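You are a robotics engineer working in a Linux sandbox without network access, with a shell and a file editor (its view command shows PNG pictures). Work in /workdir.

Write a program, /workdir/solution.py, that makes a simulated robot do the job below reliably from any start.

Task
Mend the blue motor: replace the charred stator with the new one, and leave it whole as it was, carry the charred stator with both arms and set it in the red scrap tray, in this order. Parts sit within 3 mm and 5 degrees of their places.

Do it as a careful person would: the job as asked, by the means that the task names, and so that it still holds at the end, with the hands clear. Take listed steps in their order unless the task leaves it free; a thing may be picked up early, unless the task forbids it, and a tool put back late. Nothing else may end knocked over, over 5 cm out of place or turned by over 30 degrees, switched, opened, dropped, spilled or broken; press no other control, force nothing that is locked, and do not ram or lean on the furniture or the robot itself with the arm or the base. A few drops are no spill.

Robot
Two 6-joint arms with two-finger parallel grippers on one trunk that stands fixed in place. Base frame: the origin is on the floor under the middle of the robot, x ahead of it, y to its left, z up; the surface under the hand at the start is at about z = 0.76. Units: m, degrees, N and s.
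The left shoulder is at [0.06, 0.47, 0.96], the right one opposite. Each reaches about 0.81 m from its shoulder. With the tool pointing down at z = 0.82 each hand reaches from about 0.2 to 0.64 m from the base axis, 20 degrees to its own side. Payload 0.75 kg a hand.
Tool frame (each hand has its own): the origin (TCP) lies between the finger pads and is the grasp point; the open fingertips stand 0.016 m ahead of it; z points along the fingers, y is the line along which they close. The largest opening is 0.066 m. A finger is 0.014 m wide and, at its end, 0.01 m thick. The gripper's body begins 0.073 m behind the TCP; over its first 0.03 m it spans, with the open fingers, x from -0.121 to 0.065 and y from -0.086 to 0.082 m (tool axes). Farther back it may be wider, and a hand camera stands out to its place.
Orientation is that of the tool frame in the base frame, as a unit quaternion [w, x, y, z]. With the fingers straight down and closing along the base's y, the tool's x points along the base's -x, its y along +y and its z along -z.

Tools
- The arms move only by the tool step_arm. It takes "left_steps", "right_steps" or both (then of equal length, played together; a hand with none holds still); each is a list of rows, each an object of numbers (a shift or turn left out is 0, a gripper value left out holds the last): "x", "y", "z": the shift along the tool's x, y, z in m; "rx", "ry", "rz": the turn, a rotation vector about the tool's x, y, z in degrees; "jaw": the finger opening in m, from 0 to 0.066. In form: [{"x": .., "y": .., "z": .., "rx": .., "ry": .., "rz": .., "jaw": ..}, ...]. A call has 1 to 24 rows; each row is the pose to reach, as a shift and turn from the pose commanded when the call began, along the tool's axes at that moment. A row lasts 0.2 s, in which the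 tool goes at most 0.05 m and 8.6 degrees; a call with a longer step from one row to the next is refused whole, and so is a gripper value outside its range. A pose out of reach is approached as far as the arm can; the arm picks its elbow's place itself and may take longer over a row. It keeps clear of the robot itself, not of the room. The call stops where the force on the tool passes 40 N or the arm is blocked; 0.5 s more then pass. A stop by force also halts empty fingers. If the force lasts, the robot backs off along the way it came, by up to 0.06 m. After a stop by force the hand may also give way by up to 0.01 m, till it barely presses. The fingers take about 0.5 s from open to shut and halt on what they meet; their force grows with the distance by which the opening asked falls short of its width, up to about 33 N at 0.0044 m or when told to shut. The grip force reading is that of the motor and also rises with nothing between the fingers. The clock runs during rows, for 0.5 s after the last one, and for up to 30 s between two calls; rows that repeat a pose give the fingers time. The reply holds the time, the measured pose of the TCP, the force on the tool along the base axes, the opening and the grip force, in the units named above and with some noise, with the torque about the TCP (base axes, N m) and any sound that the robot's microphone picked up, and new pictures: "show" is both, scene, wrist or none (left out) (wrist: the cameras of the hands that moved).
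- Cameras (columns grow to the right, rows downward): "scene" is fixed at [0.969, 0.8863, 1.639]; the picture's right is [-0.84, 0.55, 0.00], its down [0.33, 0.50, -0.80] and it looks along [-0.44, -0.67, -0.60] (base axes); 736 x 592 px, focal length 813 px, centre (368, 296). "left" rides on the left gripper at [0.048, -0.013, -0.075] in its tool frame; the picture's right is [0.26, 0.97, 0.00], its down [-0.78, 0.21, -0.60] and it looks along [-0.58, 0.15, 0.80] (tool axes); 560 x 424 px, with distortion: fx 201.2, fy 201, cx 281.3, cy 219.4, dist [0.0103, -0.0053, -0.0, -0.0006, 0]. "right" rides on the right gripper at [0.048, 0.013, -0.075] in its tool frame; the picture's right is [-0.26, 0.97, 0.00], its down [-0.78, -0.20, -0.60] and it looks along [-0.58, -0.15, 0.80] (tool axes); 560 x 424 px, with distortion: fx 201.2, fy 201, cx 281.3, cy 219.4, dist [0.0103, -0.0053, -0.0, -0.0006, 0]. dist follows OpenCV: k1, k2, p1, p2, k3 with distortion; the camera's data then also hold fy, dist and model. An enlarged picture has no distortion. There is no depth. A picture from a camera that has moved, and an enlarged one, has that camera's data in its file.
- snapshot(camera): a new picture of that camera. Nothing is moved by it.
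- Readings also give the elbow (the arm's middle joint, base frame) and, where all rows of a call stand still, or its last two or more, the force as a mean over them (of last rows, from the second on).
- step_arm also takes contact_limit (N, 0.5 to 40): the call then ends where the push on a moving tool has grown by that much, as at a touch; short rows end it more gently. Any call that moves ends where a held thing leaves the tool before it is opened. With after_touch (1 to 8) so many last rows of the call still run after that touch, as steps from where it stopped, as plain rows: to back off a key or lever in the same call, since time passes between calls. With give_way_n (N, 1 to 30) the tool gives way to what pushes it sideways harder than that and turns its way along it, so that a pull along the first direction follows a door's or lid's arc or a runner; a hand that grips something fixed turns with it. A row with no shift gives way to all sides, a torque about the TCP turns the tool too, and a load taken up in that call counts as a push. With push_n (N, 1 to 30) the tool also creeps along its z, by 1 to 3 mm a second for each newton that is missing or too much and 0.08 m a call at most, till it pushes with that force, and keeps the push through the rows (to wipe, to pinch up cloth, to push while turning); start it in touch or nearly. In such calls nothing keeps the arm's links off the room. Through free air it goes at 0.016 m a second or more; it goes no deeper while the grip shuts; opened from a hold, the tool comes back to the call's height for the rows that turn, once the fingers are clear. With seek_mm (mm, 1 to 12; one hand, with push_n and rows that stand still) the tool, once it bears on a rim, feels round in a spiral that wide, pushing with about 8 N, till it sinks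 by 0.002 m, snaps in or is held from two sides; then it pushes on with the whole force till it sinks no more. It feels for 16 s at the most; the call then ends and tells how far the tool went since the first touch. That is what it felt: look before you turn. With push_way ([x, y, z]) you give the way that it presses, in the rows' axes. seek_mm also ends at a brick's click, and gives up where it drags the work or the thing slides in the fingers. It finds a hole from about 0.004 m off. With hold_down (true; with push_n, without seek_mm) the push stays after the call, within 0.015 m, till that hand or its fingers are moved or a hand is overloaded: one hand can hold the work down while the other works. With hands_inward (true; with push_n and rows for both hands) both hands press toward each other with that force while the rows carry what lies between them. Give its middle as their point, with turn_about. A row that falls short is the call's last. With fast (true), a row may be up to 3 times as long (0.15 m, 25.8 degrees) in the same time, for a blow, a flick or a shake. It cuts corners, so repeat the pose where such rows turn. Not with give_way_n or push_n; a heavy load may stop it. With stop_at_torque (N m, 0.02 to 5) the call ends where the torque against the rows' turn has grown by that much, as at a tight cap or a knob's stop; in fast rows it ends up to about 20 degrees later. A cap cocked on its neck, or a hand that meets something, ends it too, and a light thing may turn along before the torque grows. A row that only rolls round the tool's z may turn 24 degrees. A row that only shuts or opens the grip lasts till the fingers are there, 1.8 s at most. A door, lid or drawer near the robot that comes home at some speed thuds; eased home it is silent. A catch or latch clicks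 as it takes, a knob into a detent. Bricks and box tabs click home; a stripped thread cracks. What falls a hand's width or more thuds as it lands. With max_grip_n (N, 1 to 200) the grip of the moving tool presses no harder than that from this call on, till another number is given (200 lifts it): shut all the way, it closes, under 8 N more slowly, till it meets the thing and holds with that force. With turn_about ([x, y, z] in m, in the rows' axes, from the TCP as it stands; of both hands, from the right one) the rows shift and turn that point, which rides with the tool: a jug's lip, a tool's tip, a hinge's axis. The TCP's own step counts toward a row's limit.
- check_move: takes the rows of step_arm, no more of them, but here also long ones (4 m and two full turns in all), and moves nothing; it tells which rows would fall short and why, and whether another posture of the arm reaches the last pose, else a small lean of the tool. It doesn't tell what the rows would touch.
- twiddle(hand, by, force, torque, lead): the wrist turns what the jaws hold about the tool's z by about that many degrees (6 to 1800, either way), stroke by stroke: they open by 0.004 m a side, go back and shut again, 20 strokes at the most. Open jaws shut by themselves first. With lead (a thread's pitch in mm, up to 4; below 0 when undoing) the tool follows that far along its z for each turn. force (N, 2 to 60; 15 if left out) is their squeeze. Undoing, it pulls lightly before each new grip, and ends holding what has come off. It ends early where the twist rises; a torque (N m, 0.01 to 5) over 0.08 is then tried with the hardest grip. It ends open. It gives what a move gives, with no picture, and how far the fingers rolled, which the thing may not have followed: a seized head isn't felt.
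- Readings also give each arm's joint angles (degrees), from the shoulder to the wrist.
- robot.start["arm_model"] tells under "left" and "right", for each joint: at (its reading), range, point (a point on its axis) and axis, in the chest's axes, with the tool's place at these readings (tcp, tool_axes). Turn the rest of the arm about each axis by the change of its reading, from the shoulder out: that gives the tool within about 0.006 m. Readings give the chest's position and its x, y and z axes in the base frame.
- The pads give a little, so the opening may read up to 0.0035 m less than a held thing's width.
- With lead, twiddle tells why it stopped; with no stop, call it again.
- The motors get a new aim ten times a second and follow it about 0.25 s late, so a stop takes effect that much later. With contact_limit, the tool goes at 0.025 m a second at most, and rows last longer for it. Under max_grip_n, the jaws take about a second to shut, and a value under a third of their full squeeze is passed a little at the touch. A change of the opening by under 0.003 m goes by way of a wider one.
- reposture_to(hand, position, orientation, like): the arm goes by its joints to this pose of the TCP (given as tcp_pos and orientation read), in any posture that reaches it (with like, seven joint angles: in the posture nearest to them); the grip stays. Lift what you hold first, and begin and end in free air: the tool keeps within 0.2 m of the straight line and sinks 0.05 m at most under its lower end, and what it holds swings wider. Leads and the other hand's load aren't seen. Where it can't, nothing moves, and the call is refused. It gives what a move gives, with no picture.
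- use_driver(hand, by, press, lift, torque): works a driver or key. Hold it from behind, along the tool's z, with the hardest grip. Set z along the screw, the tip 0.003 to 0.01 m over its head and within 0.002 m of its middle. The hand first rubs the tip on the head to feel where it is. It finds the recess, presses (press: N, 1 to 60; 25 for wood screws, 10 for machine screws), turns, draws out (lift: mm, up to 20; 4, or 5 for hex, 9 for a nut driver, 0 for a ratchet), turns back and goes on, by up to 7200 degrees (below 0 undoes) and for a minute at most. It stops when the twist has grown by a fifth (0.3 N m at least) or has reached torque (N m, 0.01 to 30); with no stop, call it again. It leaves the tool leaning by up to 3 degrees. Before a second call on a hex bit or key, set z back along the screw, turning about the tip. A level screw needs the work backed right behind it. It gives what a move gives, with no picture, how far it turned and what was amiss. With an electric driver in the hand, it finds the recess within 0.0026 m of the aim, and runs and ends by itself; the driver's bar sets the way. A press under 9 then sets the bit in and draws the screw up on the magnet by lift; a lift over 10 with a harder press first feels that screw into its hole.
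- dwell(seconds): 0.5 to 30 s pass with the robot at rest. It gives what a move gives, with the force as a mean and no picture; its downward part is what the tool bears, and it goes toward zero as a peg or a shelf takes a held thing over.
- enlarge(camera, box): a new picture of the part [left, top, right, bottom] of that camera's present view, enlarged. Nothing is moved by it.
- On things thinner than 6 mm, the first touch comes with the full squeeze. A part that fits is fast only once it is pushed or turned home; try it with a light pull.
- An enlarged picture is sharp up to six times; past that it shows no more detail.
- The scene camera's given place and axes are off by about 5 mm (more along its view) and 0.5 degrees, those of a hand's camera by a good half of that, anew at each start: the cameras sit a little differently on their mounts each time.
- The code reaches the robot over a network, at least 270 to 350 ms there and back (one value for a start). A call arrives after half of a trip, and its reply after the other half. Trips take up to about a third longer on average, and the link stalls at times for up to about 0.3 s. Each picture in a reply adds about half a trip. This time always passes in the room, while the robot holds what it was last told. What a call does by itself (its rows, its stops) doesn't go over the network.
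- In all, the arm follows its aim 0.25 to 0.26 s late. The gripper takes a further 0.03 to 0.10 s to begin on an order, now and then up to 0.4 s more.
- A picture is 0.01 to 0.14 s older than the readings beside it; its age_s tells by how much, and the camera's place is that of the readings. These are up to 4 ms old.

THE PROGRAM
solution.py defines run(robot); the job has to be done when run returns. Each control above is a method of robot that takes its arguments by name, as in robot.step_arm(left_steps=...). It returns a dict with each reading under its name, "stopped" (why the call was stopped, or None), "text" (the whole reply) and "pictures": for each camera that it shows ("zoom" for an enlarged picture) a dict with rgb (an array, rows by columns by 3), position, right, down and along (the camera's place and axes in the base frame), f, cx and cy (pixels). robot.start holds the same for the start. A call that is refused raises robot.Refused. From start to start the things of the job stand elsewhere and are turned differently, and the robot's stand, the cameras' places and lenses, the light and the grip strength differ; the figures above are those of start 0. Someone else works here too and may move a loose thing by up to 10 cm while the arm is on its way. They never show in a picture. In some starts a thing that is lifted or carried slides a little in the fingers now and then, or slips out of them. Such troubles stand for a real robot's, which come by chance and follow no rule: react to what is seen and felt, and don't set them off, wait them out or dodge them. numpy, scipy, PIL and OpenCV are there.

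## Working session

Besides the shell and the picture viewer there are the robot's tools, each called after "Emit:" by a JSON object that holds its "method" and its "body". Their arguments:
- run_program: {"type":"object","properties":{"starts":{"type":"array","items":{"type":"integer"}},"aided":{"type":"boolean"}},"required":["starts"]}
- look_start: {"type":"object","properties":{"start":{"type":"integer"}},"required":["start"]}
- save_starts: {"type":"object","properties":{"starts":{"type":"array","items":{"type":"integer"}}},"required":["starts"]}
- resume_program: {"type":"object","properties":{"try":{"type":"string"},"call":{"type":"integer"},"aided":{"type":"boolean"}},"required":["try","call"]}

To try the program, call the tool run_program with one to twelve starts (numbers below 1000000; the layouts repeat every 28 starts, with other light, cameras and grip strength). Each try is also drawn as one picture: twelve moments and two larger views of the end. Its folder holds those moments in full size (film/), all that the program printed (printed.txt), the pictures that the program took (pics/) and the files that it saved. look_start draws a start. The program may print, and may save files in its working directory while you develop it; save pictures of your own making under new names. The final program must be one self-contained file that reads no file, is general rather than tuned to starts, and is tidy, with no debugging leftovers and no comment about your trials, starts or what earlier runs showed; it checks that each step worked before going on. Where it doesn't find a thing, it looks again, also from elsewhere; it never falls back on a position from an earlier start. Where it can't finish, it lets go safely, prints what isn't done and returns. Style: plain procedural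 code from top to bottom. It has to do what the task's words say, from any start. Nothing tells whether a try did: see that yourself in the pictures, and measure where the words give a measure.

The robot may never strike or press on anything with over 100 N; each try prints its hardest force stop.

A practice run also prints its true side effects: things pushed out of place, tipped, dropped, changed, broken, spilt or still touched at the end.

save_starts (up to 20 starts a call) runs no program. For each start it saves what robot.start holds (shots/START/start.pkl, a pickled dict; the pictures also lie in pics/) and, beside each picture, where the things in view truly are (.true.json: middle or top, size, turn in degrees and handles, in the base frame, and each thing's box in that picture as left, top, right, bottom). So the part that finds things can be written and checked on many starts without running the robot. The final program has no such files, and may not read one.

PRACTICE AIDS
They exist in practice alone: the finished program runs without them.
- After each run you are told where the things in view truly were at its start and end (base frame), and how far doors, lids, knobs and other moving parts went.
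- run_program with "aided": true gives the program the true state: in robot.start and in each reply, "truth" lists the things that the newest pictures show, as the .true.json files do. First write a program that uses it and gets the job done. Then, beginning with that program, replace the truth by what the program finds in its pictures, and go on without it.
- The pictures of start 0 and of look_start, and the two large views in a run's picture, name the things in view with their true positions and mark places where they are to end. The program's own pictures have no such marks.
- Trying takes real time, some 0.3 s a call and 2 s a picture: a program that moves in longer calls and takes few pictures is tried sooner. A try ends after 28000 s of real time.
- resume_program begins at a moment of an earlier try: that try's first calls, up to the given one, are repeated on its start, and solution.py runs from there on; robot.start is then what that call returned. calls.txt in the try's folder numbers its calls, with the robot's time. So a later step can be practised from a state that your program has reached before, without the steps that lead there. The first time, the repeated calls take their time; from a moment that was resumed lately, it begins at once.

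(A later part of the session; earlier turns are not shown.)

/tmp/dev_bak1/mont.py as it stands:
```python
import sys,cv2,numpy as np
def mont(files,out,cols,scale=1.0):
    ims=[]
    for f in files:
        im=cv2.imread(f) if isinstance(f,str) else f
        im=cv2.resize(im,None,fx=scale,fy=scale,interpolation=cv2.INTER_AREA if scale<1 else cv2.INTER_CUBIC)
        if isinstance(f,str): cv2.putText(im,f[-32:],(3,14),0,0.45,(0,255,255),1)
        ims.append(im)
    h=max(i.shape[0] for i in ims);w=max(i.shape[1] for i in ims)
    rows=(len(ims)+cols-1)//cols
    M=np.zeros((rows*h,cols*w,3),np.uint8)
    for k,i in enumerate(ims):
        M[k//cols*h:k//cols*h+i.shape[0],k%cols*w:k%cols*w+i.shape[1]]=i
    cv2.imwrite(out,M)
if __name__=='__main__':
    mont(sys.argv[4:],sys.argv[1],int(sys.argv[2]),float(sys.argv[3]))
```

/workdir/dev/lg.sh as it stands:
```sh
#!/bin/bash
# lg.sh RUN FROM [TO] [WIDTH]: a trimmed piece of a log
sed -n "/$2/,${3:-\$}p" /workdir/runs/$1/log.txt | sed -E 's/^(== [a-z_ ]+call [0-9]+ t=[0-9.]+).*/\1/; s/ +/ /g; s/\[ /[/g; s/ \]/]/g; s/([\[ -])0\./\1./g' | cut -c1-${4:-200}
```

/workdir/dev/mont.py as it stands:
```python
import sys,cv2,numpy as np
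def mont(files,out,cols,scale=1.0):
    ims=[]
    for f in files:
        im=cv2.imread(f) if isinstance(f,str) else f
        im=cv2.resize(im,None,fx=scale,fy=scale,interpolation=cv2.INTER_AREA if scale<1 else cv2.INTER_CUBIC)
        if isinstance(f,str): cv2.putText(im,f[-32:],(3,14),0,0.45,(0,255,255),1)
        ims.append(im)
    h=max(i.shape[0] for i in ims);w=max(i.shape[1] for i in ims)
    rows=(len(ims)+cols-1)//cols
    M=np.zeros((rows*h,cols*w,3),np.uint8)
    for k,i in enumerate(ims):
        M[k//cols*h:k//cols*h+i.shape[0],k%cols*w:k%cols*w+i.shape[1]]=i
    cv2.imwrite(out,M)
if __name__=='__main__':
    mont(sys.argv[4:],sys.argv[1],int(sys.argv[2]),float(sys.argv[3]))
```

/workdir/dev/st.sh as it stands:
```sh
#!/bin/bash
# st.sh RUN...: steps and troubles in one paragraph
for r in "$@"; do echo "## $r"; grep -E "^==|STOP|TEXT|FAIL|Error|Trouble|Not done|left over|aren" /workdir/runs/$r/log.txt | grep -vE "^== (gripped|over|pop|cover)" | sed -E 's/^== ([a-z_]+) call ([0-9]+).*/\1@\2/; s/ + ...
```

View /workdir/start0/pics/000_scene.png

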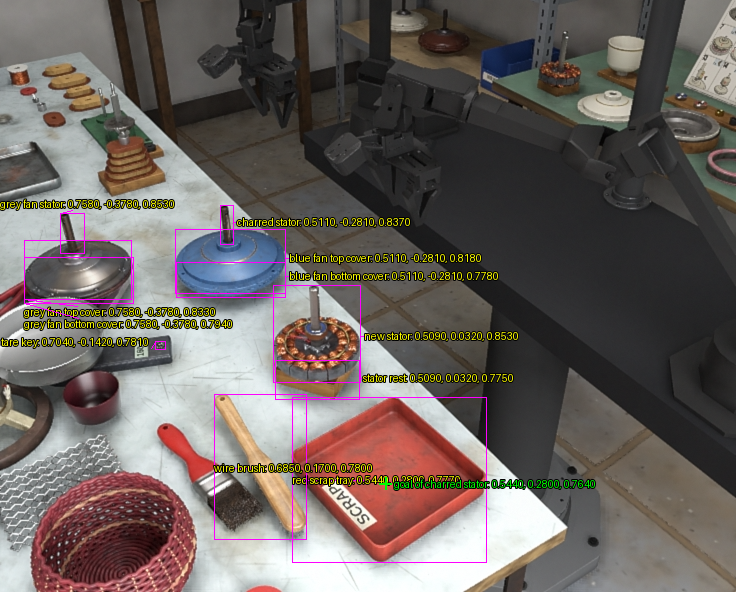

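```bash
cd /workdir; cat > dev/final.sh <<'E'
#!/bin/bash
# clean build: no debug lines
cd /workdir/dev; python3 - <<'P'
import glob,re
parts=[''.join(l for l in open(f) if not l.rstrip().endswith('#D')).strip('\n') for f in sorted(glob.glob('p[0-9]_*.py'))]
open('../solution.py','w').write('\n\n\n'.join(parts)+'\n')
P
python3 -m py_compile ../solution.py; python3 -m pyflakes ../solution.py 2>/dev/null; wc -l ../solution.py
E
chmod +x dev/final.sh; dev/final.sh; ls runs | tail -12; dev/st.sh 034_start5 034_start16 034_start27; dev/lg.sh 034_start5 "== take_out_charred" | head -60
```

```text
1331 ../solution.py
030_start0
031_start0
031_start8
032_start8
033_start8
034_start1
034_start11
034_start16
034_start27
034_start5
034_start9
035_start27
## 034_start5
get_bearings@0;clear_tray@19;clear_tray@35;push_rest_back@38;push_rest_back@55;open_motor@58; STOP 131.0 stopped in row 5 (right hand): the force on the tool passed its limit at 40 N (the readings are from after the stop); the commanded pose i; STOP 135.8 stopped in row 5 (right hand): the held thing left the tool; the commanded pose is now the measured one;Trouble: the cover slipped out of the fingers;open_motor@94; heard: pop;open_motor@135;take_out_charred@139;Trouble: the right hand doesn't see the charred stator;take_out_charred@151;Trouble: the right hand doesn't see the charred stator;take_out_charred@166;Trouble: the right hand doesn't see the charred stator;take_out_charred@181;Trouble: the right hand doesn't see the charred stator;take_out_charred@196;Trouble: the right hand doesn't see the charred stator;take_out_charred@211;Trouble: the right hand doesn't see the charred stator;take_out_charred@226;Trouble: the right hand doesn't see the charred stator;Not done: taking the charred stator out, seating the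 new stator, turning the new stator to its place, closing the motor, putting the motor back, makin;
## 034_start16
get_bearings@0;clear_tray@20;clear_tray@35;push_rest_back@38;push_rest_back@57;push_rest_back@78;push_rest_back@101;open_motor@104; heard: pop;open_motor@147;Trouble: the housing isn't seen;open_motor@158;take_out_charred@162;take_out_charred@199;put_in_new@204;Trouble: the housing isn't seen;put_in_new@213;Trouble: the housing isn't seen;put_in_new@222;Trouble: the housing isn't seen;put_in_new@231;Trouble: the housing isn't seen;put_in_new@240;Trouble: the housing isn't seen;put_in_new@249;Trouble: the housing isn't seen;put_in_new@258;Trouble: the housing isn't seen;Not done: seating the new stator, turning the new stator to its place, closing the motor, putting the motor back, making way for the tray, fetching th;
## 034_start27
get_bearings@0;clear_tray@19;clear_tray@36;push_rest_back@39;push_rest_back@58;open_motor@61; STOP 148.4 stopped in row 2 (right hand): the force on the tool passed its limit at 40 N (the readings are from after the stop); the commanded pose i; STOP 151.2 stopped in row 10 (right hand): the held thing left the tool; the commanded pose is now the measured one;Trouble: the cover slipped out of the fingers;open_motor@99; STOP 195.4 stopped in row 5 (right hand): the force on the tool passed its limit at 40 N (the readings are from after the stop); the commanded pose i; STOP 199.9 stopped in row 4 (right hand): the force on the tool passed its limit at 40 N (the readings are from after the stop); the commanded pose i;Trouble: the cover slipped out of the fingers;open_motor@132; heard: pop;open_motor@171;take_out_charred@175;take_out_charred@209;put_in_new@214;put_in_new@251;put_in_new@288;turn_new@294;Trouble: the stator's leads or the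 housing's holes don't show;turn_new@318;Trouble: the stator's leads or the housing's holes don't show;turn_new@330;Trouble: the stator's leads or the housing's holes don't show;turn_new@342;Trouble: the stator's leads or the housing's holes don't show;turn_new@354;Trouble: the stator's leads or the housing's holes don't show;turn_new@366;Trouble: the stator's leads or the housing's holes don't show;turn_new@378;Trouble: the stator's leads or the housing's holes don't show;Not done: turning the new stator to its place, closing the motor, putting the motor back, making way for the tray, fetching the tray, setting the char;
== take_out_charred call 139 t=212.5
 V 31 c140 charred stator .69 .31 .00 [.4736 -.135 .7591] lean [. .]
 V 32 c140 charred stator .74 .68 .00 [.4745 -.136 .7629] lean [1.6 -.7]
 V 33 c142 charred stator .80 -.12 .00 [.5812 .0278 .7647] lean [. .]
 V 34 c142 charred stator .93 -.08 .00 [.5827 .0273 .7654] lean [-1.8 1.4]
 V 35 c143 charred stator .65 .70 .00 [.4752 -.1362 .7605] lean [. .]
 V 36 c143 charred stator .75 .64 .00 [.4771 -.1363 .7659] lean [1.9 -1.5]
 FOUND charred stator [.4799 -.1392 .765] y-104.0 t0.0 T char [.477 -.137 .7645] y-97 t0
 V 37 c147 right .71 .00 [.4837 -.1459 .746] lean [2.4 1.8]
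Trouble: the right hand doesn't see the charred stator
== take_out_charred call 151 t=232.5
 V 38 c155 charred stator .67 .31 .00 [.4739 -.1352 .7594] lean [. -.]
 V 39 c155 charred stator .74 .68 .00 [.4751 -.1363 .7634] lean [1.6 -.8]
 V 40 c157 charred stator .81 -.08 .00 [.5809 .0283 .7649] lean [-. .]
 V 41 c157 charred stator .88 -.12 .00 [.581 .0276 .7645] lean [-.1 .4]
 V 42 c158 charred stator .65 .70 .00 [.4751 -.1361 .7604] lean [. -.]
 V 43 c158 charred stator .78 .65 .00 [.4765 -.1362 .765] lean [1.8 -1.3]
 FOUND charred stator [.4799 -.1392 .765] y-104.0 t0.0 T char [.477 -.137 .7645] y-97 t0
 V 44 c162 right .73 .00 [.4834 -.1461 .7458] lean [2.5 1.9]
Trouble: the right hand doesn't see the charred stator
== take_out_charred call 166 t=256.6
 V 45 c170 charred stator .70 .00 .00 [.4732 -.135 .7589] lean [. -.]
 V 46 c170 charred stator .74 .66 .00 [.4748 -.1363 .7634] lean [1.7 -.8]
 V 47 c172 charred stator .80 -.08 .00 [.5807 .0285 .7648] lean [-. .]
 V 48 c172 charred stator .57 .00 .00 [.5756 .033 .7699] lean [-. .3]
 V 49 c173 charred stator .64 .71 .00 [.4752 -.1362 .7604] lean [. .]
 V 50 c173 charred stator .72 .64 .00 [.4769 -.136 .7656] lean [1.8 -1.6]
 FOUND charred stator [.4799 -.1392 .765] y-104.0 t0.0 T char [.477 -.137 .7645] y-97 t0
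 V 51 c177 right .71 .00 [.4828 -.1452 .7459] lean [2.6 1.5]
Trouble: the right hand doesn't see the charred stator
== take_out_charred call 181 t=281.0
 V 52 c185 charred stator .71 .31 .00 [.4736 -.1353 .7592] lean [. -.]
 V 53 c185 charred stator .75 .66 .00 [.4745 -.1364 .7632] lean [1.7 -.7]
 V 54 c187 charred stator .82 -.11 .00 [.581 .0282 .765] lean [-. .]
 V 55 c187 charred stator .90 -.08 .00 [.5815 .0271 .7652] lean [-.7 1.1]
 V 56 c188 charred stator .64 .70 .00 [.475 -.1361 .7603] lean [. -.]
 V 57 c188 charred stator .77 .65 .00 [.4765 -.1362 .7651] lean [1.8 -1.3]
 FOUND charred stator [.4798 -.1392 .765] y-104.0 t0.0 T char [.477 -.137 .7645] y-97 t0
 V 58 c192 right .71 .00 [.4837 -.1467 .746] lean [2.2 2.1]
Trouble: the right hand doesn't see the charred stator
== take_out_charred call 196 t=305.5
 V 59 c200 charred stator .69 .31 .00 [.4736 -.1353 .7592] lean [. -.]
 V 60 c200 charred stator .72 .65 .00 [.4752 -.1363 .7639] lean [1.8 -1.]
 V 61 c202 charred stator .83 -.12 .00 [.5816 .0273 .7648] lean [. .]
 V 62 c202 charred stator .93 -.08 .00 [.5813 .0272 .7651] lean [-.7 1.1]
 V 63 c203 charred stator .67 .70 .00 [.4751 -.1361 .7604] lean [. -.]
 V 64 c203 charred stator .75 .64 .00 [.4771 -.1363 .7658] lean [1.9 -1.5]
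 FOUND charred stator [.4799 -.1392 .765] y-104.0 t0.0 T char [.477 -.137 .7645] y-97 t0
 V 65 c207 right .69 .00 [.4841 -.1465 .7453] lean [2.3 2.]
Trouble: the right hand doesn't see the charred stator
== take_out_charred call 211 t=330.1
 V 66 c215 charred stator .68 .31 .00 [.474 -.1354 .7595] lean [. -.]
 V 67 c215 charred stator .77 .64 .00 [.4763 -.1362 .7648] lean [1.7 -1.3]
 V 68 c217 charred stator .87 -.13 .00 [.5813 .028 .765] lean [-. -.]
 V 69 c217 charred stator .87 -.08 .00 [.582 .027 .7656] lean [-1. 1.2]
 V 70 c218 charred stator .66 .70 .00 [.4752 -.1362 .7604] lean [. .]
 V 71 c218 charred stator .76 .66 .00 [.475 -.1369 .7636] lean [1.7 -.6]
 FOUND charred stator [.4799 -.1392 .765] y-104.0 t0.0 T char [.477 -.137 .7645] y-97 t0
 V 72 c222 right .69 .00 [.4842 -.1464 .7455] lean [2.3 2.1]
Trouble: the right hand doesn't see the charred stator
```

```bash
cd /workdir; python3 dev/mont.py dev/m1.png 2 1.0 runs/034_start5/v031.jpg runs/034_start5/v033.jpg runs/034_start5/v035.jpg runs/034_start5/v037.jpg; dev/lg.sh 034_start16 "== open_motor call 147" | head -50
```

```text
== open_motor call 147 t=233.9
 V 34 c150 housing .76 .30 8.18 [.5199 -.1057 .7707] lean [. .1]
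 V 35 c152 housing .70 .29 7.32 [.5201 -.1057 .7708] lean [. .1]
 V 36 c153 housing .18 .25 1.12 [.6181 .3164 .7627] lean [. .]
 V 37 c154 housing .19 .25 .79 [.6347 .2644 .754] lean [. -.]
 V 38 c156 housing .71 .29 7.15 [.5202 -.1057 .7708] lean [. .1]
 V 39 c157 housing .16 .26 1.14 [.6183 .3167 .7632] lean [. .]
 V 40 c158 housing .19 .18 .80 [.6353 .2649 .7547] lean [. .]
Trouble: the housing isn't seen
== open_motor call 158 t=238.9
 V 41 c159 housing .68 .29 7.30 [.5198 -.1062 .7703] lean [. .1]
 V 42 c161 housing .82 .33 9.23 [.521 -.1039 .7722] lean [. .1]
 FOUND housing [.5117 -.1178 .76] y-112.5 t0.1 T bott [.512 -.109 .76] y-112 t0
 V 43 c162 cover .57 .93 6.10 [.6093 -.3452 .7701] lean [. .1]
 FOUND cover [.6031 -.3606 .76] y-113.5 t0.1 T top [.604 -.348 .76] y-114 t0
== take_out_charred call 162 t=238.9
 V 44 c163 charred stator .80 .65 .00 [.5122 -.117 .7643] lean [-. -.]
 V 45 c163 charred stator .83 .66 .00 [.5122 -.1177 .7639] lean [-.2 .]
 FOUND charred stator [.5127 -.1162 .765] y-108.5 t0.0 T char [.512 -.109 .7645] y-112 t0
 V 46 c167 right .82 .72 [.5131 -.1207 .7612] lean [.2 .5]
 V 47 c168 left .77 .16 [.5071 -.1154 .7592] lean [.3 -.7]
 V 48 c170 right .81 .69 [.5172 -.1208 .7625] lean [-.5 .7]
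 V 49 c171 left .77 .74 [.5088 -.1138 .7599] lean [.1 -.2]
 V 50 c173 right .65 .41 [.5156 -.1198 .7625] lean [.1 -.]
 V 51 c174 left .71 .63 [.5105 -.1139 .7599] lean [-.4 .4]
at shaft r t=271.2 p=[.5172 -.119 .897] a=[-45 0 0] F=[-6 -3 1] o=0.0405 lag=[5 2 10] w=12 [.5169 -.119 .898]
at shaft l t=271.2 p=[.511 -.1135 .8486] a=[-76 1 0] F=[-8 9 3] o=0.0407 lag=[4 -2 13] w=-15 [.5102 -.1137 .8487]
== gripped call 176 t=272.4
 g 177 [.5109 -.116 .7658] l F[8 -12 -7] lag[10 1 35] o14.7 r F[-5 -4 -10] lag[10 4 31] o14.7 T char [.511 -.109 .7655] y-111 t1 | bott [.512 -.109 .76] y-112 t0
 g 178 [.5144 -.1131 .7715] l F[10 -14 -8] lag[11 1 45] o14.7 r F[-1 0 -11] lag[11 3 40] o14.7 T char [.514 -.106 .7715] y-110 t1 | bott [.513 -.108 .76] y-112 t0
 g 179 [.5183 -.1115 .777] l F[7 -9 -8] lag[11 1 45] o14.7 r F[-4 -2 -11] lag[11 3 40] o14.7 T char [.518 -.105 .7765] y-108 t1 | bott [.515 -.107 .76] y-112 t0
 g 180 [.5218 -.1094 .7826] l F[6 -8 -9] lag[10 1 45] o14.7 r F[-2 -2 -12] lag[10 3 40] o14.6 T char [.521 -.102 .7815] y-108 t0 | bott [.519 -.104 .76] y-111 t0
 g 181 [.5248 -.1074 .7892] l F[5 -8 -9] lag[9 0 44] o14.7 r F[-3 0 -11] lag[9 3 39] o14.6 T char [.525 -.1 .7885] y-108 t0 | bott [.52 -.103 .76] y-111 t0
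 g 182 [.5272 -.1056 .796] l F[7 -10 -9] lag[8 0 44] o14.7 r F[-1 -1 -11] lag[9 3 39] o14.7 T char [.527 -.098 .7955] y-108 t1 | bott [.52 -.103 .76] y-111 t0
 g 183 [.5296 -.1038 .803] l F[8 -11 -9] lag[7 0 43] o14.7 r F[-2 -1 -12] lag[8 3 39] o14.6 T char [.53 -.096 .8025] y-108 t1 | bott [.52 -.103 .76] y-111 t0
 g 184 [.5318 -.1018 .809] l F[5 -8 -8] lag[6 0 44] o14.7 r F[-2 0 -12] lag[8 3 40] o14.7 T char [.532 -.095 .8085] y-108 t0 | bott [.52 -.103 .76] y-111 t0
 g 185 [.5348 -.0997 .8179] l F[9 -13 -7] lag[6 1 41] o14.7 r F[-4 -2 -11] lag[7 2 37] o14.7 T char [.535 -.093 .8165] y-107 t0 | bott [.52 -.103 .76] y-111 t0
 g 186 [.5287 -.0421 .8273] l F[6 -8 -7] lag[6 2 34] o14.7 r F[-7 -6 -8] lag[7 5 29] o14.6 T char [.528 -.035 .8265] y-104 t0 | bott [.52 -.103 .76] y-111 t0
 g 187 [.525 .0179 .8246] l F[6 -8 -10] lag[5 2 33] o14.7 r F[-7 -8 -7] lag[5 4 28] o14.6 T char [.524 .026 .8235] y-100 t1 | bott [.52 -.103 .76] y-111 t0
 g 188 [.5176 .0793 .8207] l F[8 -7 -11] lag[6 1 33] o14.7 r F[-8 -8 -5] lag[5 2 28] o14.6 T char [.516 .087 .8195] y-96 t0 | bott [.52 -.103 .76] y-111 t0
 g 189 [.5161 .1045 .8196] l F[8 -7 -11] lag[5 1 33] o14.7 r F[-11 -12 -6] lag[4 3 28] o14.6 T char [.514 .113 .8185] y-94 t1 | bott [.52 -.103 .76] y-111 t0
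 g 190 [.5161 .1079 .8098] l F[0 -1 -3] lag[4 -2 18] o14.7 r F[1 1 2] lag[3 0 13] o14.6 T char [.514 .116 .8085] y-94 t1 | bott [.52 -.103 .76] y-111 t0
 g 191 [.5122 .1063 .7823] l F[-4 2 -2] lag[8 -3 20] o14.7 r F[1 1 0] lag[5 0 16] o14.6 T char [.509 .115 .7815] y-94 t1 | bott [.52 -.103 .76] y-111 t0
 g 192 [.5138 .1057 .7639] l F[-5 3 -1] lag[8 -3 20] o14.7 r F[-2 -1 0] lag[5 -1 16] o14.6 T char [.511 .115 .7625] y-94 t1 | bott [.52 -.103 .76] y-111 t0
 g 193 [.5158 .1054 .761] l F[-6 4 1] lag[7 -3 16] o14.7 r F[-1 1 2] lag[5 -1 12] o14.6 T char [.513 .115 .7595] y-94 t1 | bott [.52 -.103 .76] y-111 t0
 g 194 [.5176 .1044 .7608] l F[-8 6 6] lag[5 -3 10] o14.7 r F[-7 -8 5] lag[2 0 5] o14.6 T char [.515 .114 .7595] y-94 t1 | bott [.52 -.103 .76] y-111 t0
 g 195 [.5182 .104 .7609] l F[-9 8 9] lag[2 -2 3] o14.7 r F[-6 -7 6] lag[-1 1 -2] o14.7 T char [.515 .114 .7595] y-94 t1 | bott [.52 -.103 .76] y-111 t0
 g 196 [.5195 .1041 .7606] l F[-7 7 11] lag[-1 -1 -4] o14.7 r F[-2 -2 10] lag[-4 1 -9] o14.7 T char [.516 .114 .7605] y-94 t1 | bott [.52 -.103 .76] y-111 t0
== take_out_charred call 199 t=321.8
 V 52 c204 charred stator .75 .60 .00 [.5181 .1104 .7617] lean [-. .1]
```

View /workdir/dev/m1.png

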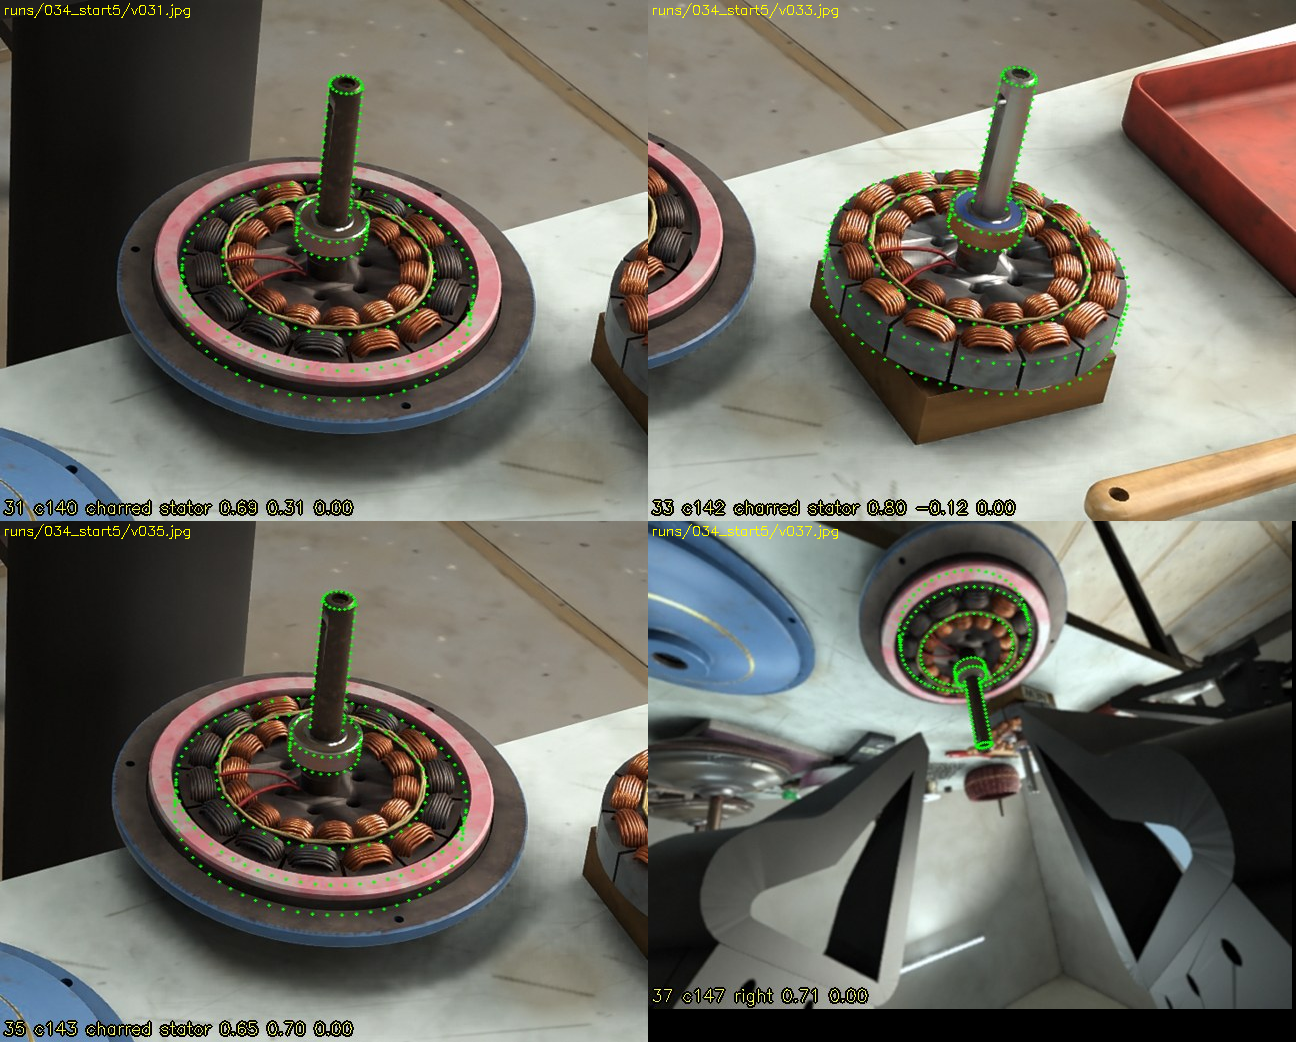

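```bash
cd /workdir; dev/lg.sh 034_start16 "== put_in_new call 204" | head -12; dev/lg.sh 034_start16 "== get_bearings" "/== clear_tray/"; dev/lg.sh 034_start27 "== put_in_new call 288" | head -40; ls runs/034_start27/pics | sed -n '1,400p' | tr '\n' ' ' | grep -oE "[0-9]+_right.png" | tr '\n' ' '
```

```text
== put_in_new call 204 t=331.3
 V 54 c205 housing .61 .31 7.45 [.5262 -.1019 .7689] lean [. .1]
 V 55 c207 housing .70 .30 8.31 [.5279 -.0996 .7708] lean [. .1]
 V 56 c208 housing .19 .29 1.01 [.6176 .3167 .7624] lean [. .]
 V 57 c209 housing .18 .29 .89 [.6317 .2635 .7493] lean [. -.]
 V 58 c211 housing .69 .31 7.93 [.5275 -.1 .7704] lean [. .1]
 V 59 c212 housing .18 .29 1.15 [.618 .3166 .7626] lean [. .]
 V 60 c213 housing .20 .29 .82 [.6319 .2637 .7496] lean [. .]
Trouble: the housing isn't seen
== put_in_new call 213 t=331.3
 V 61 c214 housing .61 .30 7.41 [.5262 -.1019 .7688] lean [. .1]
 V 62 c216 housing .69 .31 7.97 [.5278 -.0998 .7706] lean [. .1]
== get_bearings call 0 t=0.0
 V 1 c6 new stator .82 .87 1.81 [.5601 -.0195 .7802] lean [-. .1]
 V 2 c6 new stator .80 .85 1.81 [.5604 -.0195 .7808] lean [. .4]
 FOUND new stator [.5606 -.0187 .781] y-80.1 t0.1 T new [.571 -.017 .7805] y-76 t0
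 V 3 c10 left .79 .92 [.5711 -.0126 .7736] lean [-.3 -1.5]
 V 4 c11 right .79 .95 [.573 -.0262 .7756] lean [.8 .1]
 V 5 c13 left .78 .91 [.57 -.0185 .7753] lean [-. .1]
 V 6 c14 right .81 .93 [.5767 -.0276 .7781] lean [-.1 .1]
 V 7 c15 new stator .79 .88 1.71 [.5599 -.0195 .7801] lean [-. .]
 V 8 c15 new stator .85 .87 1.68 [.5605 -.0191 .7816] lean [.3 .6]
 FOUND new stator [.5606 -.0186 .781] y-80.0 t0.0 T new [.571 -.017 .7805] y-76 t0
offset [.0126 -.0044 .] edge .4900000000000002 [array([.57 , -.0184, .7753]), array([.5764, -.0275, .778])]
== clear_tray call 20 t=27.4
== put_in_new call 288 t=487.1
 V 62 c293 housing .66 .68 10.61 [.4448 -.1407 .7752] lean [.1 .1]
 FOUND housing [.4298 -.1498 .76] y-94.0 t0.1 T bott [.434 -.144 .76] y-93 t0
 V 63 c294 new stator .80 .84 2.71 [.4314 -.1494 .7643] lean [. -.]
 V 64 c294 new stator .80 .80 3.00 [.4339 -.1475 .7688] lean [1.2 .5]
 FOUND new stator [.4322 -.1489 .765] y-83.1 t0.0 T new [.434 -.144 .7645] y-82 t0
== turn_new call 294 t=496.6
 V 65 c295 housing .69 .70 10.48 [.4451 -.1406 .7755] lean [.1 .]
 FOUND housing [.4299 -.1498 .76] y-93.5 t0.1 T bott [.434 -.144 .76] y-93 t0
 V 66 c296 new stator .78 .84 2.79 [.4313 -.1495 .7641] lean [. -.]
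 V 67 c296 new stator .78 .85 2.72 [.4318 -.1482 .7656] lean [.6 -.2]
 FOUND new stator [.4322 -.1489 .765] y-82.6 t0.0 T new [.434 -.144 .7645] y-82 t0
 V 68 c299 right .74 .89 [.4294 -.1417 .7653] lean [1.7 -.3]
 V 69 c301 right .66 .90 [.4357 -.1441 .766] lean [-.6 .1]
twist -10.538321432360249 -.5 14.61578 10.038321432360249 2.081375539302826 [.4345 -.1423 .7625] [.4339 -.1438 .766]
 T new [.434 -.144 .7645] y-82 t0 | bott [.434 -.144 .76] y-93 t0
 V 70 c314 right .75 .83 [.4332 -.1399 .7664] lean [.4 -1.3]
twist -2.1629230485516473 .0 9.6520815 2.1629230485516473 .12324892170727253 [.4359 -.1459 .7626] [.4344 -.1439 .7664]
 T new [.434 -.144 .7645] y-90 t0 | bott [.434 -.144 .76] y-93 t0
Trouble: the stator's leads or the housing's holes don't show
== turn_new call 318 t=530.7
 V 71 c320 housing .71 .70 10.90 [.4452 -.1405 .7755] lean [.1 .]
 FOUND housing [.4299 -.1498 .76] y-93.5 t0.1 T bott [.434 -.144 .76] y-93 t0
 V 72 c321 new stator .71 .86 2.76 [.4308 -.1495 .764] lean [. -.]
 V 73 c321 new stator .76 .83 2.99 [.4321 -.1476 .7669] lean [1. -.]
 FOUND new stator [.4318 -.1488 .765] y-90.2 t0.0 T new [.434 -.144 .7645] y-90 t0
 V 74 c324 right .65 .88 [.4343 -.1453 .7643] lean [.7 -.1]
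 V 75 c326 right .67 .85 [.4361 -.1441 .7668] lean [-.6 -.2]
twist -2.540388221975917 .0 13.635958 2.540388221975917 .06940331251826137 [.4359 -.1469 .7627] [.4341 -.1447 .7667]
 T new [.434 -.144 .7645] y-90 t0 | bott [.434 -.144 .76] y-93 t0
Trouble: the stator's leads or the housing's holes don't show
== turn_new call 330 t=548.3
 V 76 c332 housing .71 .70 10.73 [.4452 -.1405 .7755] lean [.1 .]
 FOUND housing [.4299 -.1498 .76] y-93.5 t0.1 T bott [.434 -.144 .76] y-93 t0
 V 77 c333 new stator .77 .83 3.08 [.4308 -.1495 .7639] lean [. -.]
 V 78 c333 new stator .73 .85 2.98 [.4348 -.1461 .7676] lean [-.2 -.7]
 FOUND new stator [.4319 -.1488 .765] y-90.6 t0.0 T new [.434 -.144 .7645] y-90 t0
 V 79 c336 right .60 .88 [.4346 -.1457 .7638] lean [.5 .6]
 V 80 c338 right .79 .86 [.4362 -.1431 .7667] lean [-.6 -.5]
twist -2.794098988741979 -.5 17.390108 2.294098988741979 .7090345919132233 [.4359 -.1466 .7625] [.4344 -.1447 .7666]
000_right.png 011_right.png 015_right.png 080_right.png 082_right.png 084_right.png 127_right.png 129_right.png 131_right.png 165_right.png 167_right.png 169_right.png 212_right.png 215_right.png 218_right.png 257_right.png 260_right.png 264_right.png 302_right.png 305_right.png 308_right.png 341_right.png 343_right.png 344_right.png 357_right.png 358_right.png 367_right.png 369_right.png 370_right.png 380_right.png 382_right.png 383_right.png 392_right.png 394_right.png 395_right.png 405_right.png 407_right.png 408_right.png 417_right.png 420_right.png 421_right.png 430_right.png 432_right.png 433_right.png 
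```

```bash
cd /workdir; python3 - <<'E'
import cv2,numpy as np
a=cv2.imread('runs/034_start27/pics/358_right.png');b=cv2.imread('runs/034_start27/pics/344_right.png')
cv2.imwrite('/tmp/a.png',cv2.resize(a[20:280,120:440],None,fx=2,fy=2,interpolation=cv2.INTER_CUBIC))
cv2.imwrite('/tmp/b.png',cv2.resize(b[20:280,120:440],None,fx=2,fy=2,interpolation=cv2.INTER_CUBIC))
E
python3 dev/mont.py dev/m1.png 2 1.0 runs/034_start16/v034.jpg runs/034_start16/v055.jpg /tmp/a.png /tmp/b.png
```

```text
(no output)
```

View /workdir/dev/m1.png

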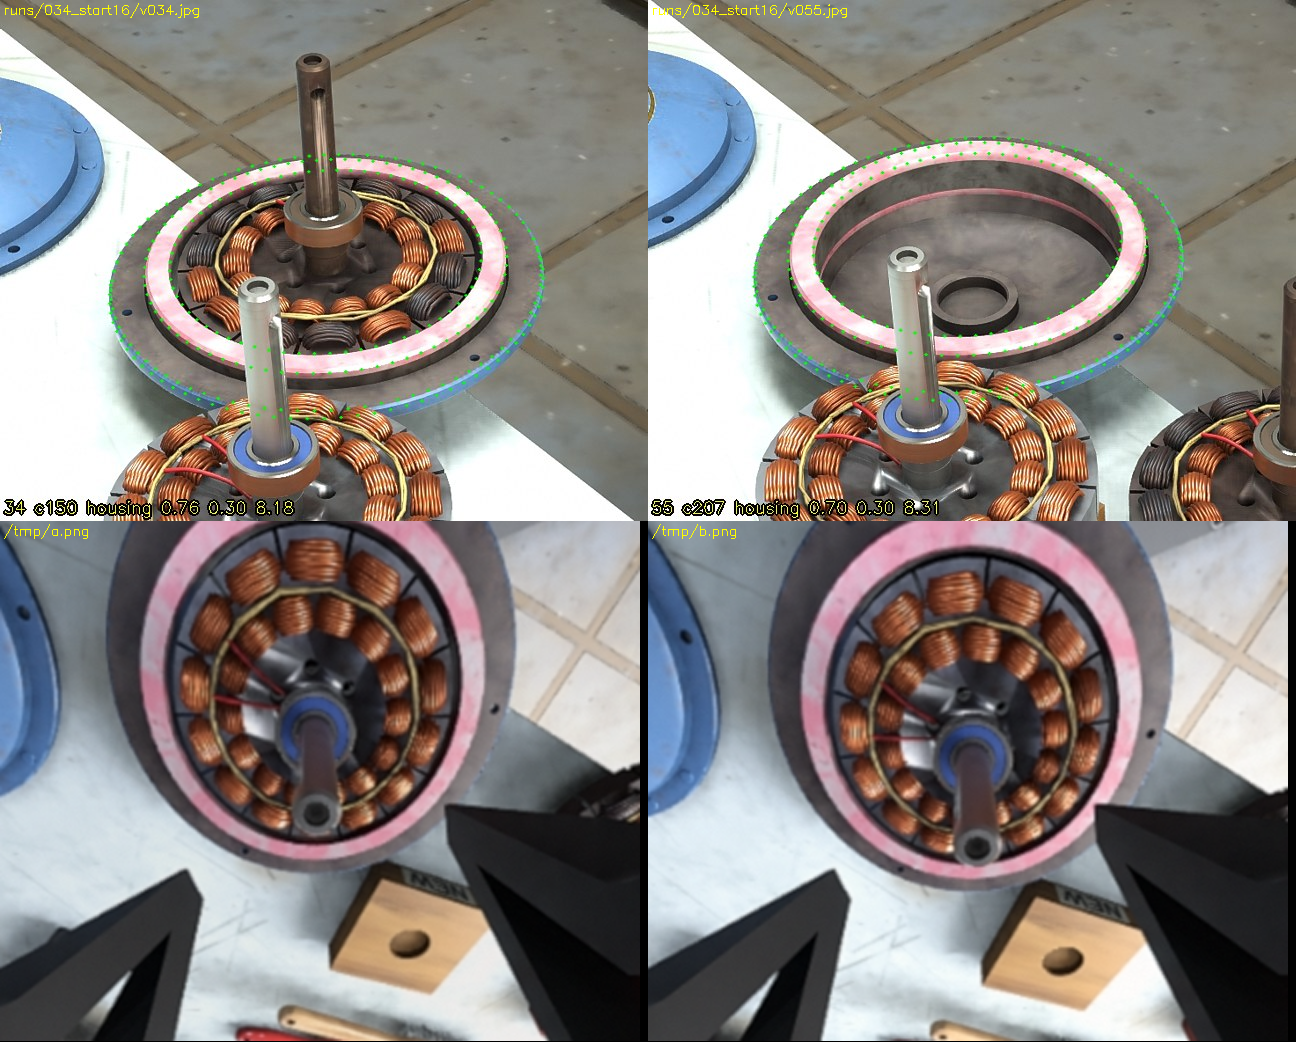

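```bash
cd /workdir; for s in 1 9 11 16 5 27; do echo "### $s"; grep -nE "^hub r|== pop|heard|STOP|^  g .*top|Trouble" runs/034_start$s/log.txt | awk '/== pop/{n=0} /^[0-9]+:  g /{n++; if(n>11) next} {print}' | awk '/heard: pop/{print; exit} {print}' | sed -E 's/^[0-9]+://; s/ +/ /g; s/\[ /[/g; s/ \]/]/g; s/([\[ -])0\./\1./g; s/(== pop call [0-9]+).*/\1/; s/\| bott.*//; s/T top \[[^ ]+ [^ ]+ /Tz [/' | cut -c1-130; done
```

```text
### 1
hub r t=109.0 p=[.524 -.183 .844] a=[-7 0 0] F=[-5 -4 16] o=0.0435 lag=[-3 2 -9] w=63
== pop call 81
 g 82 [.4412 -.1409 .7968] r F[-3 -3 -4] lag[3 2 10] o43.5 Tz [.796] y-85 t0 
 g 83 [.4393 -.1421 .7966] r F[-2 0 -8] lag[5 3 16] o43.5 Tz [.796] y-85 t0 
 g 84 [.4375 -.1438 .7969] r F[0 0 -11] lag[7 4 22] o43.5 Tz [.796] y-85 t0 
 TEXT 126.0 heard: pop
### 9
hub r t=110.4 p=[.5371 -.2563 .8455] a=[-14 0 0] F=[-6 -3 16] o=0.0438 lag=[-2 -1 -10] w=46
== pop call 82
 g 83 [.4889 -.1308 .7967] r F[7 7 1] lag[0 1 10] o43.8 Tz [.796] y-98 t0 
 g 84 [.4875 -.132 .7968] r F[7 6 -4] lag[2 2 16] o43.8 Tz [.796] y-98 t0 
 g 85 [.4846 -.1338 .797] r F[2 3 -8] lag[4 4 22] o43.8 Tz [.796] y-98 t0 
 g 86 [.4823 -.1358 .7972] r F[1 0 -13] lag[7 6 28] o43.8 Tz [.796] y-98 t0 
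 g 87 [.4806 -.1373 .7969] r F[2 0 -15] lag[8 7 34] o43.7 Tz [.796] y-98 t0 
 TEXT 135.8 heard: pop
### 11
hub r t=108.8 p=[.5161 -.3453 .8431] a=[-7 0 0] F=[3 1 15] o=0.0426 lag=[-4 -2 -6] w=52
== pop call 81
 g 82 [.4289 -.1378 .7972] r F[3 9 2] lag[10 -11 10] o42.7 Tz [.796] y-89 t0 
 g 83 [.4279 -.1398 .7971] r F[4 9 -6] lag[11 -9 16] o42.7 Tz [.796] y-89 t0 
 g 84 [.4264 -.1433 .797] r F[2 5 -9] lag[13 -5 22] o42.4 Tz [.796] y-89 t0 
 g 85 [.426 -.1475 .7976] r F[-1 2 -13] lag[13 -1 27] o42.4 Tz [.796] y-89 t0 
 TEXT 137.2 heard: pop
### 16
hub r t=174.6 p=[.5864 -.2741 .8436] a=[-23 -1 0] F=[0 -1 16] o=0.0431 lag=[-4 2 -8] w=39
== pop call 125
 g 126 [.5222 -.1128 .7956] r F[7 6 1] lag[0 1 11] o42.6 Tz [.796] y-112 t0 
 g 127 [.5205 -.1136 .7956] r F[6 3 -2] lag[2 1 17] o42.6 Tz [.796] y-112 t0 
 g 128 [.5186 -.1148 .7958] r F[6 5 -6] lag[4 3 23] o42.5 Tz [.796] y-111 t0 
 g 129 [.5164 -.1164 .7959] r F[5 3 -9] lag[6 4 29] o42.5 Tz [.796] y-112 t0 
 g 130 [.5147 -.1174 .796] r F[4 3 -11] lag[8 5 35] o42.5 Tz [.796] y-112 t0 
 g 131 [.5124 -.119 .7962] r F[2 3 -15] lag[10 7 41] o42.5 Tz [.796] y-112 t0 
 g 132 [.5104 -.1207 .7967] r F[0 0 -19] lag[12 8 46] o42.5 Tz [.796] y-112 t0 
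 TEXT 202.3 heard: pop
### 5
hub r t=108.9 p=[.5215 -.2041 .8421] a=[-14 0 0] F=[2 1 16] o=0.0439 lag=[-3 -1 -8] w=55
== pop call 80
 g 81 [.4884 -.1288 .7961] r F[3 3 -2] lag[0 0 11] o43.4 Tz [.796] y-94 t0 
 g 82 [.4864 -.1304 .796] r F[7 5 -3] lag[2 1 17] o43.4 Tz [.796] y-95 t0 
 g 83 [.484 -.1319 .7961] r F[4 4 -7] lag[5 3 23] o43.3 Tz [.796] y-95 t0 
 g 84 [.482 -.1336 .7963] r F[4 2 -11] lag[7 5 29] o43.3 Tz [.796] y-96 t0 
 g 85 [.4798 -.1351 .7967] r F[2 2 -14] lag[9 6 34] o42.9 Tz [.796] y-96 t0 
 g 86 [.4786 -.1367 .798] r F[4 2 -15] lag[10 8 39] o42.8 Tz [.796] y-98 t0 
 g 87 [.4779 -.1374 .8004] r F[4 2 -16] lag[11 8 43] o42.8 Tz [.796] y-99 t0 
 g 88 [.4781 -.1374 .8038] r F[4 3 -17] lag[11 8 45] o42.6 Tz [.796] y-100 t0 
 STOP 131.0 stopped in row 5 (right hand): the force on the tool passed its limit at 40 N (the readings are from after the stop); 
 g 89 [.4789 -.1369 .8042] r F[-4 -3 -3] lag[0 0 0] o42.4 Tz [.796] y-102 t0 
 g 90 [.4714 -.143 .8053] r F[23 19 -21] lag[7 6 51] o42.4 Tz [.796] y-104 t0 
 STOP 135.8 stopped in row 5 (right hand): the held thing left the tool; the commanded pose is now the measured one
 g 91 [.473 -.1423 .8167] r F[-6 -5 -1] lag[0 0 0] o14.5 Tz [.796] y-104 t0 
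Trouble: the cover slipped out of the fingers
hub r t=162.1 p=[.4756 -.1488 .8416] a=[-14 0 0] F=[-5 -3 14] o=0.0435 lag=[-4 -1 -8] w=51
== pop call 114
 g 115 [.4881 -.1308 .7958] r F[8 6 -1] lag[0 0 11] o43.0 Tz [.796] y-102 t0 
 g 116 [.4857 -.132 .7959] r F[5 4 -4] lag[2 1 17] o43.0 Tz [.796] y-101 t0 
 g 117 [.4838 -.1337 .7962] r F[8 7 -8] lag[4 3 23] o42.8 Tz [.796] y-100 t0 
 g 118 [.481 -.1355 .7962] r F[4 4 -10] lag[7 5 29] o42.7 Tz [.796] y-98 t0 
 g 119 [.4791 -.1369 .7964] r F[4 4 -13] lag[9 6 35] o42.4 Tz [.796] y-97 t0 
 g 120 [.4768 -.1387 .7968] r F[0 1 -18] lag[11 8 40] o42.4 Tz [.796] y-96 t0 
 TEXT 177.3 heard: pop
### 27
hub r t=121.0 p=[.5025 -.2525 .8436] a=[-7 0 0] F=[-1 -1 20] o=0.0437 lag=[-4 0 -11] w=52
== pop call 86
 g 87 [.4391 -.1418 .797] r F[6 7 1] lag[0 0 10] o43.7 Tz [.796] y-93 t0 
 g 88 [.4375 -.1426 .7969] r F[5 4 -6] lag[2 1 16] o43.7 Tz [.796] y-93 t0 
 g 89 [.4351 -.1444 .7968] r F[5 4 -9] lag[4 3 22] o43.7 Tz [.796] y-93 t0 
 g 90 [.4326 -.1466 .7971] r F[3 3 -13] lag[7 5 28] o43.7 Tz [.796] y-93 t0 
 g 91 [.4304 -.1484 .7973] r F[2 2 -15] lag[9 7 34] o43.7 Tz [.796] y-93 t0 
 g 92 [.4296 -.1492 .8001] r F[-2 0 -18] lag[10 8 37] o43.7 Tz [.796] y-93 t0 
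 g 93 [.4297 -.1493 .8037] r F[1 1 -19] lag[9 8 39] o44.0 Tz [.796] y-93 t0 
 g 94 [.4299 -.1487 .8044] r F[26 23 -16] lag[9 7 61] o43.9 Tz [.796] y-93 t0 
 STOP 148.4 stopped in row 2 (right hand): the force on the tool passed its limit at 40 N (the readings are from after the stop); 
 g 95 [.4297 -.1488 .8044] r F[-3 -2 -3] lag[0 0 0] o43.8 Tz [.796] y-93 t0 
 STOP 151.2 stopped in row 10 (right hand): the held thing left the tool; the commanded pose is now the measured one
 g 96 [.4277 -.1523 .8294] r F[0 -2 -1] lag[0 0 0] o14.5 Tz [.796] y-93 t0 
Trouble: the cover slipped out of the fingers
hub r t=179.1 p=[.4341 -.1433 .8443] a=[-7 0 0] F=[4 4 16] o=0.0425 lag=[-3 -3 -8] w=56
== pop call 119
 g 120 [.4374 -.143 .7961] r F[9 8 -2] lag[0 0 11] o42.5 Tz [.796] y-93 t0 
 g 121 [.4353 -.1446 .7959] r F[6 4 -6] lag[2 1 17] o42.5 Tz [.796] y-93 t0 
 g 122 [.4328 -.1467 .7962] r F[3 4 -12] lag[4 4 23] o42.0 Tz [.796] y-93 t0 
 g 123 [.4304 -.1484 .7964] r F[0 0 -14] lag[7 5 29] o42.0 Tz [.796] y-93 t0 
 g 124 [.4288 -.1499 .7978] r F[-1 0 -16] lag[8 7 33] o42.0 Tz [.796] y-93 t0 
 g 125 [.4278 -.1511 .7989] r F[2 2 -18] lag[9 8 38] o42.0 Tz [.796] y-93 t0 
 g 126 [.4276 -.151 .8019] r F[2 2 -18] lag[9 8 41] o42.0 Tz [.796] y-93 t0 
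 STOP 195.4 stopped in row 5 (right hand): the force on the tool passed its limit at 40 N (the readings are from after the stop); 
 g 127 [.4274 -.1513 .8025] r F[-5 -4 -5] lag[0 0 0] o42.5 Tz [.796] y-93 t0 
 g 128 [.4194 -.1578 .8038] r F[20 16 -27] lag[8 7 52] o42.5 Tz [.796] y-94 t0 
 STOP 199.9 stopped in row 4 (right hand): the force on the tool passed its limit at 40 N (the readings are from after the stop); 
 g 129 [.4219 -.1593 .809] r F[1 1 2] lag[0 0 0] o32.4 Tz [.796] y-93 t0 
Trouble: the cover slipped out of the fingers
hub r t=226.8 p=[.4259 -.1501 .8438] a=[-6 0 0] F=[-2 -2 23] o=0.0428 lag=[-2 -1 -10] w=53
== pop call 152
 g 153 [.4365 -.1434 .7962] r F[5 3 -3] lag[0 0 11] o42.2 Tz [.796] y-93 t0 
 g 154 [.4353 -.1448 .7962] r F[6 5 -5] lag[2 2 17] o42.2 Tz [.796] y-93 t0 
 g 155 [.432 -.1474 .7963] r F[3 2 -11] lag[5 4 23] o42.2 Tz [.796] y-94 t0 
 g 156 [.4299 -.1495 .7963] r F[2 2 -15] lag[7 7 29] o42.2 Tz [.796] y-94 t0 
 TEXT 240.4 heard: pop
```

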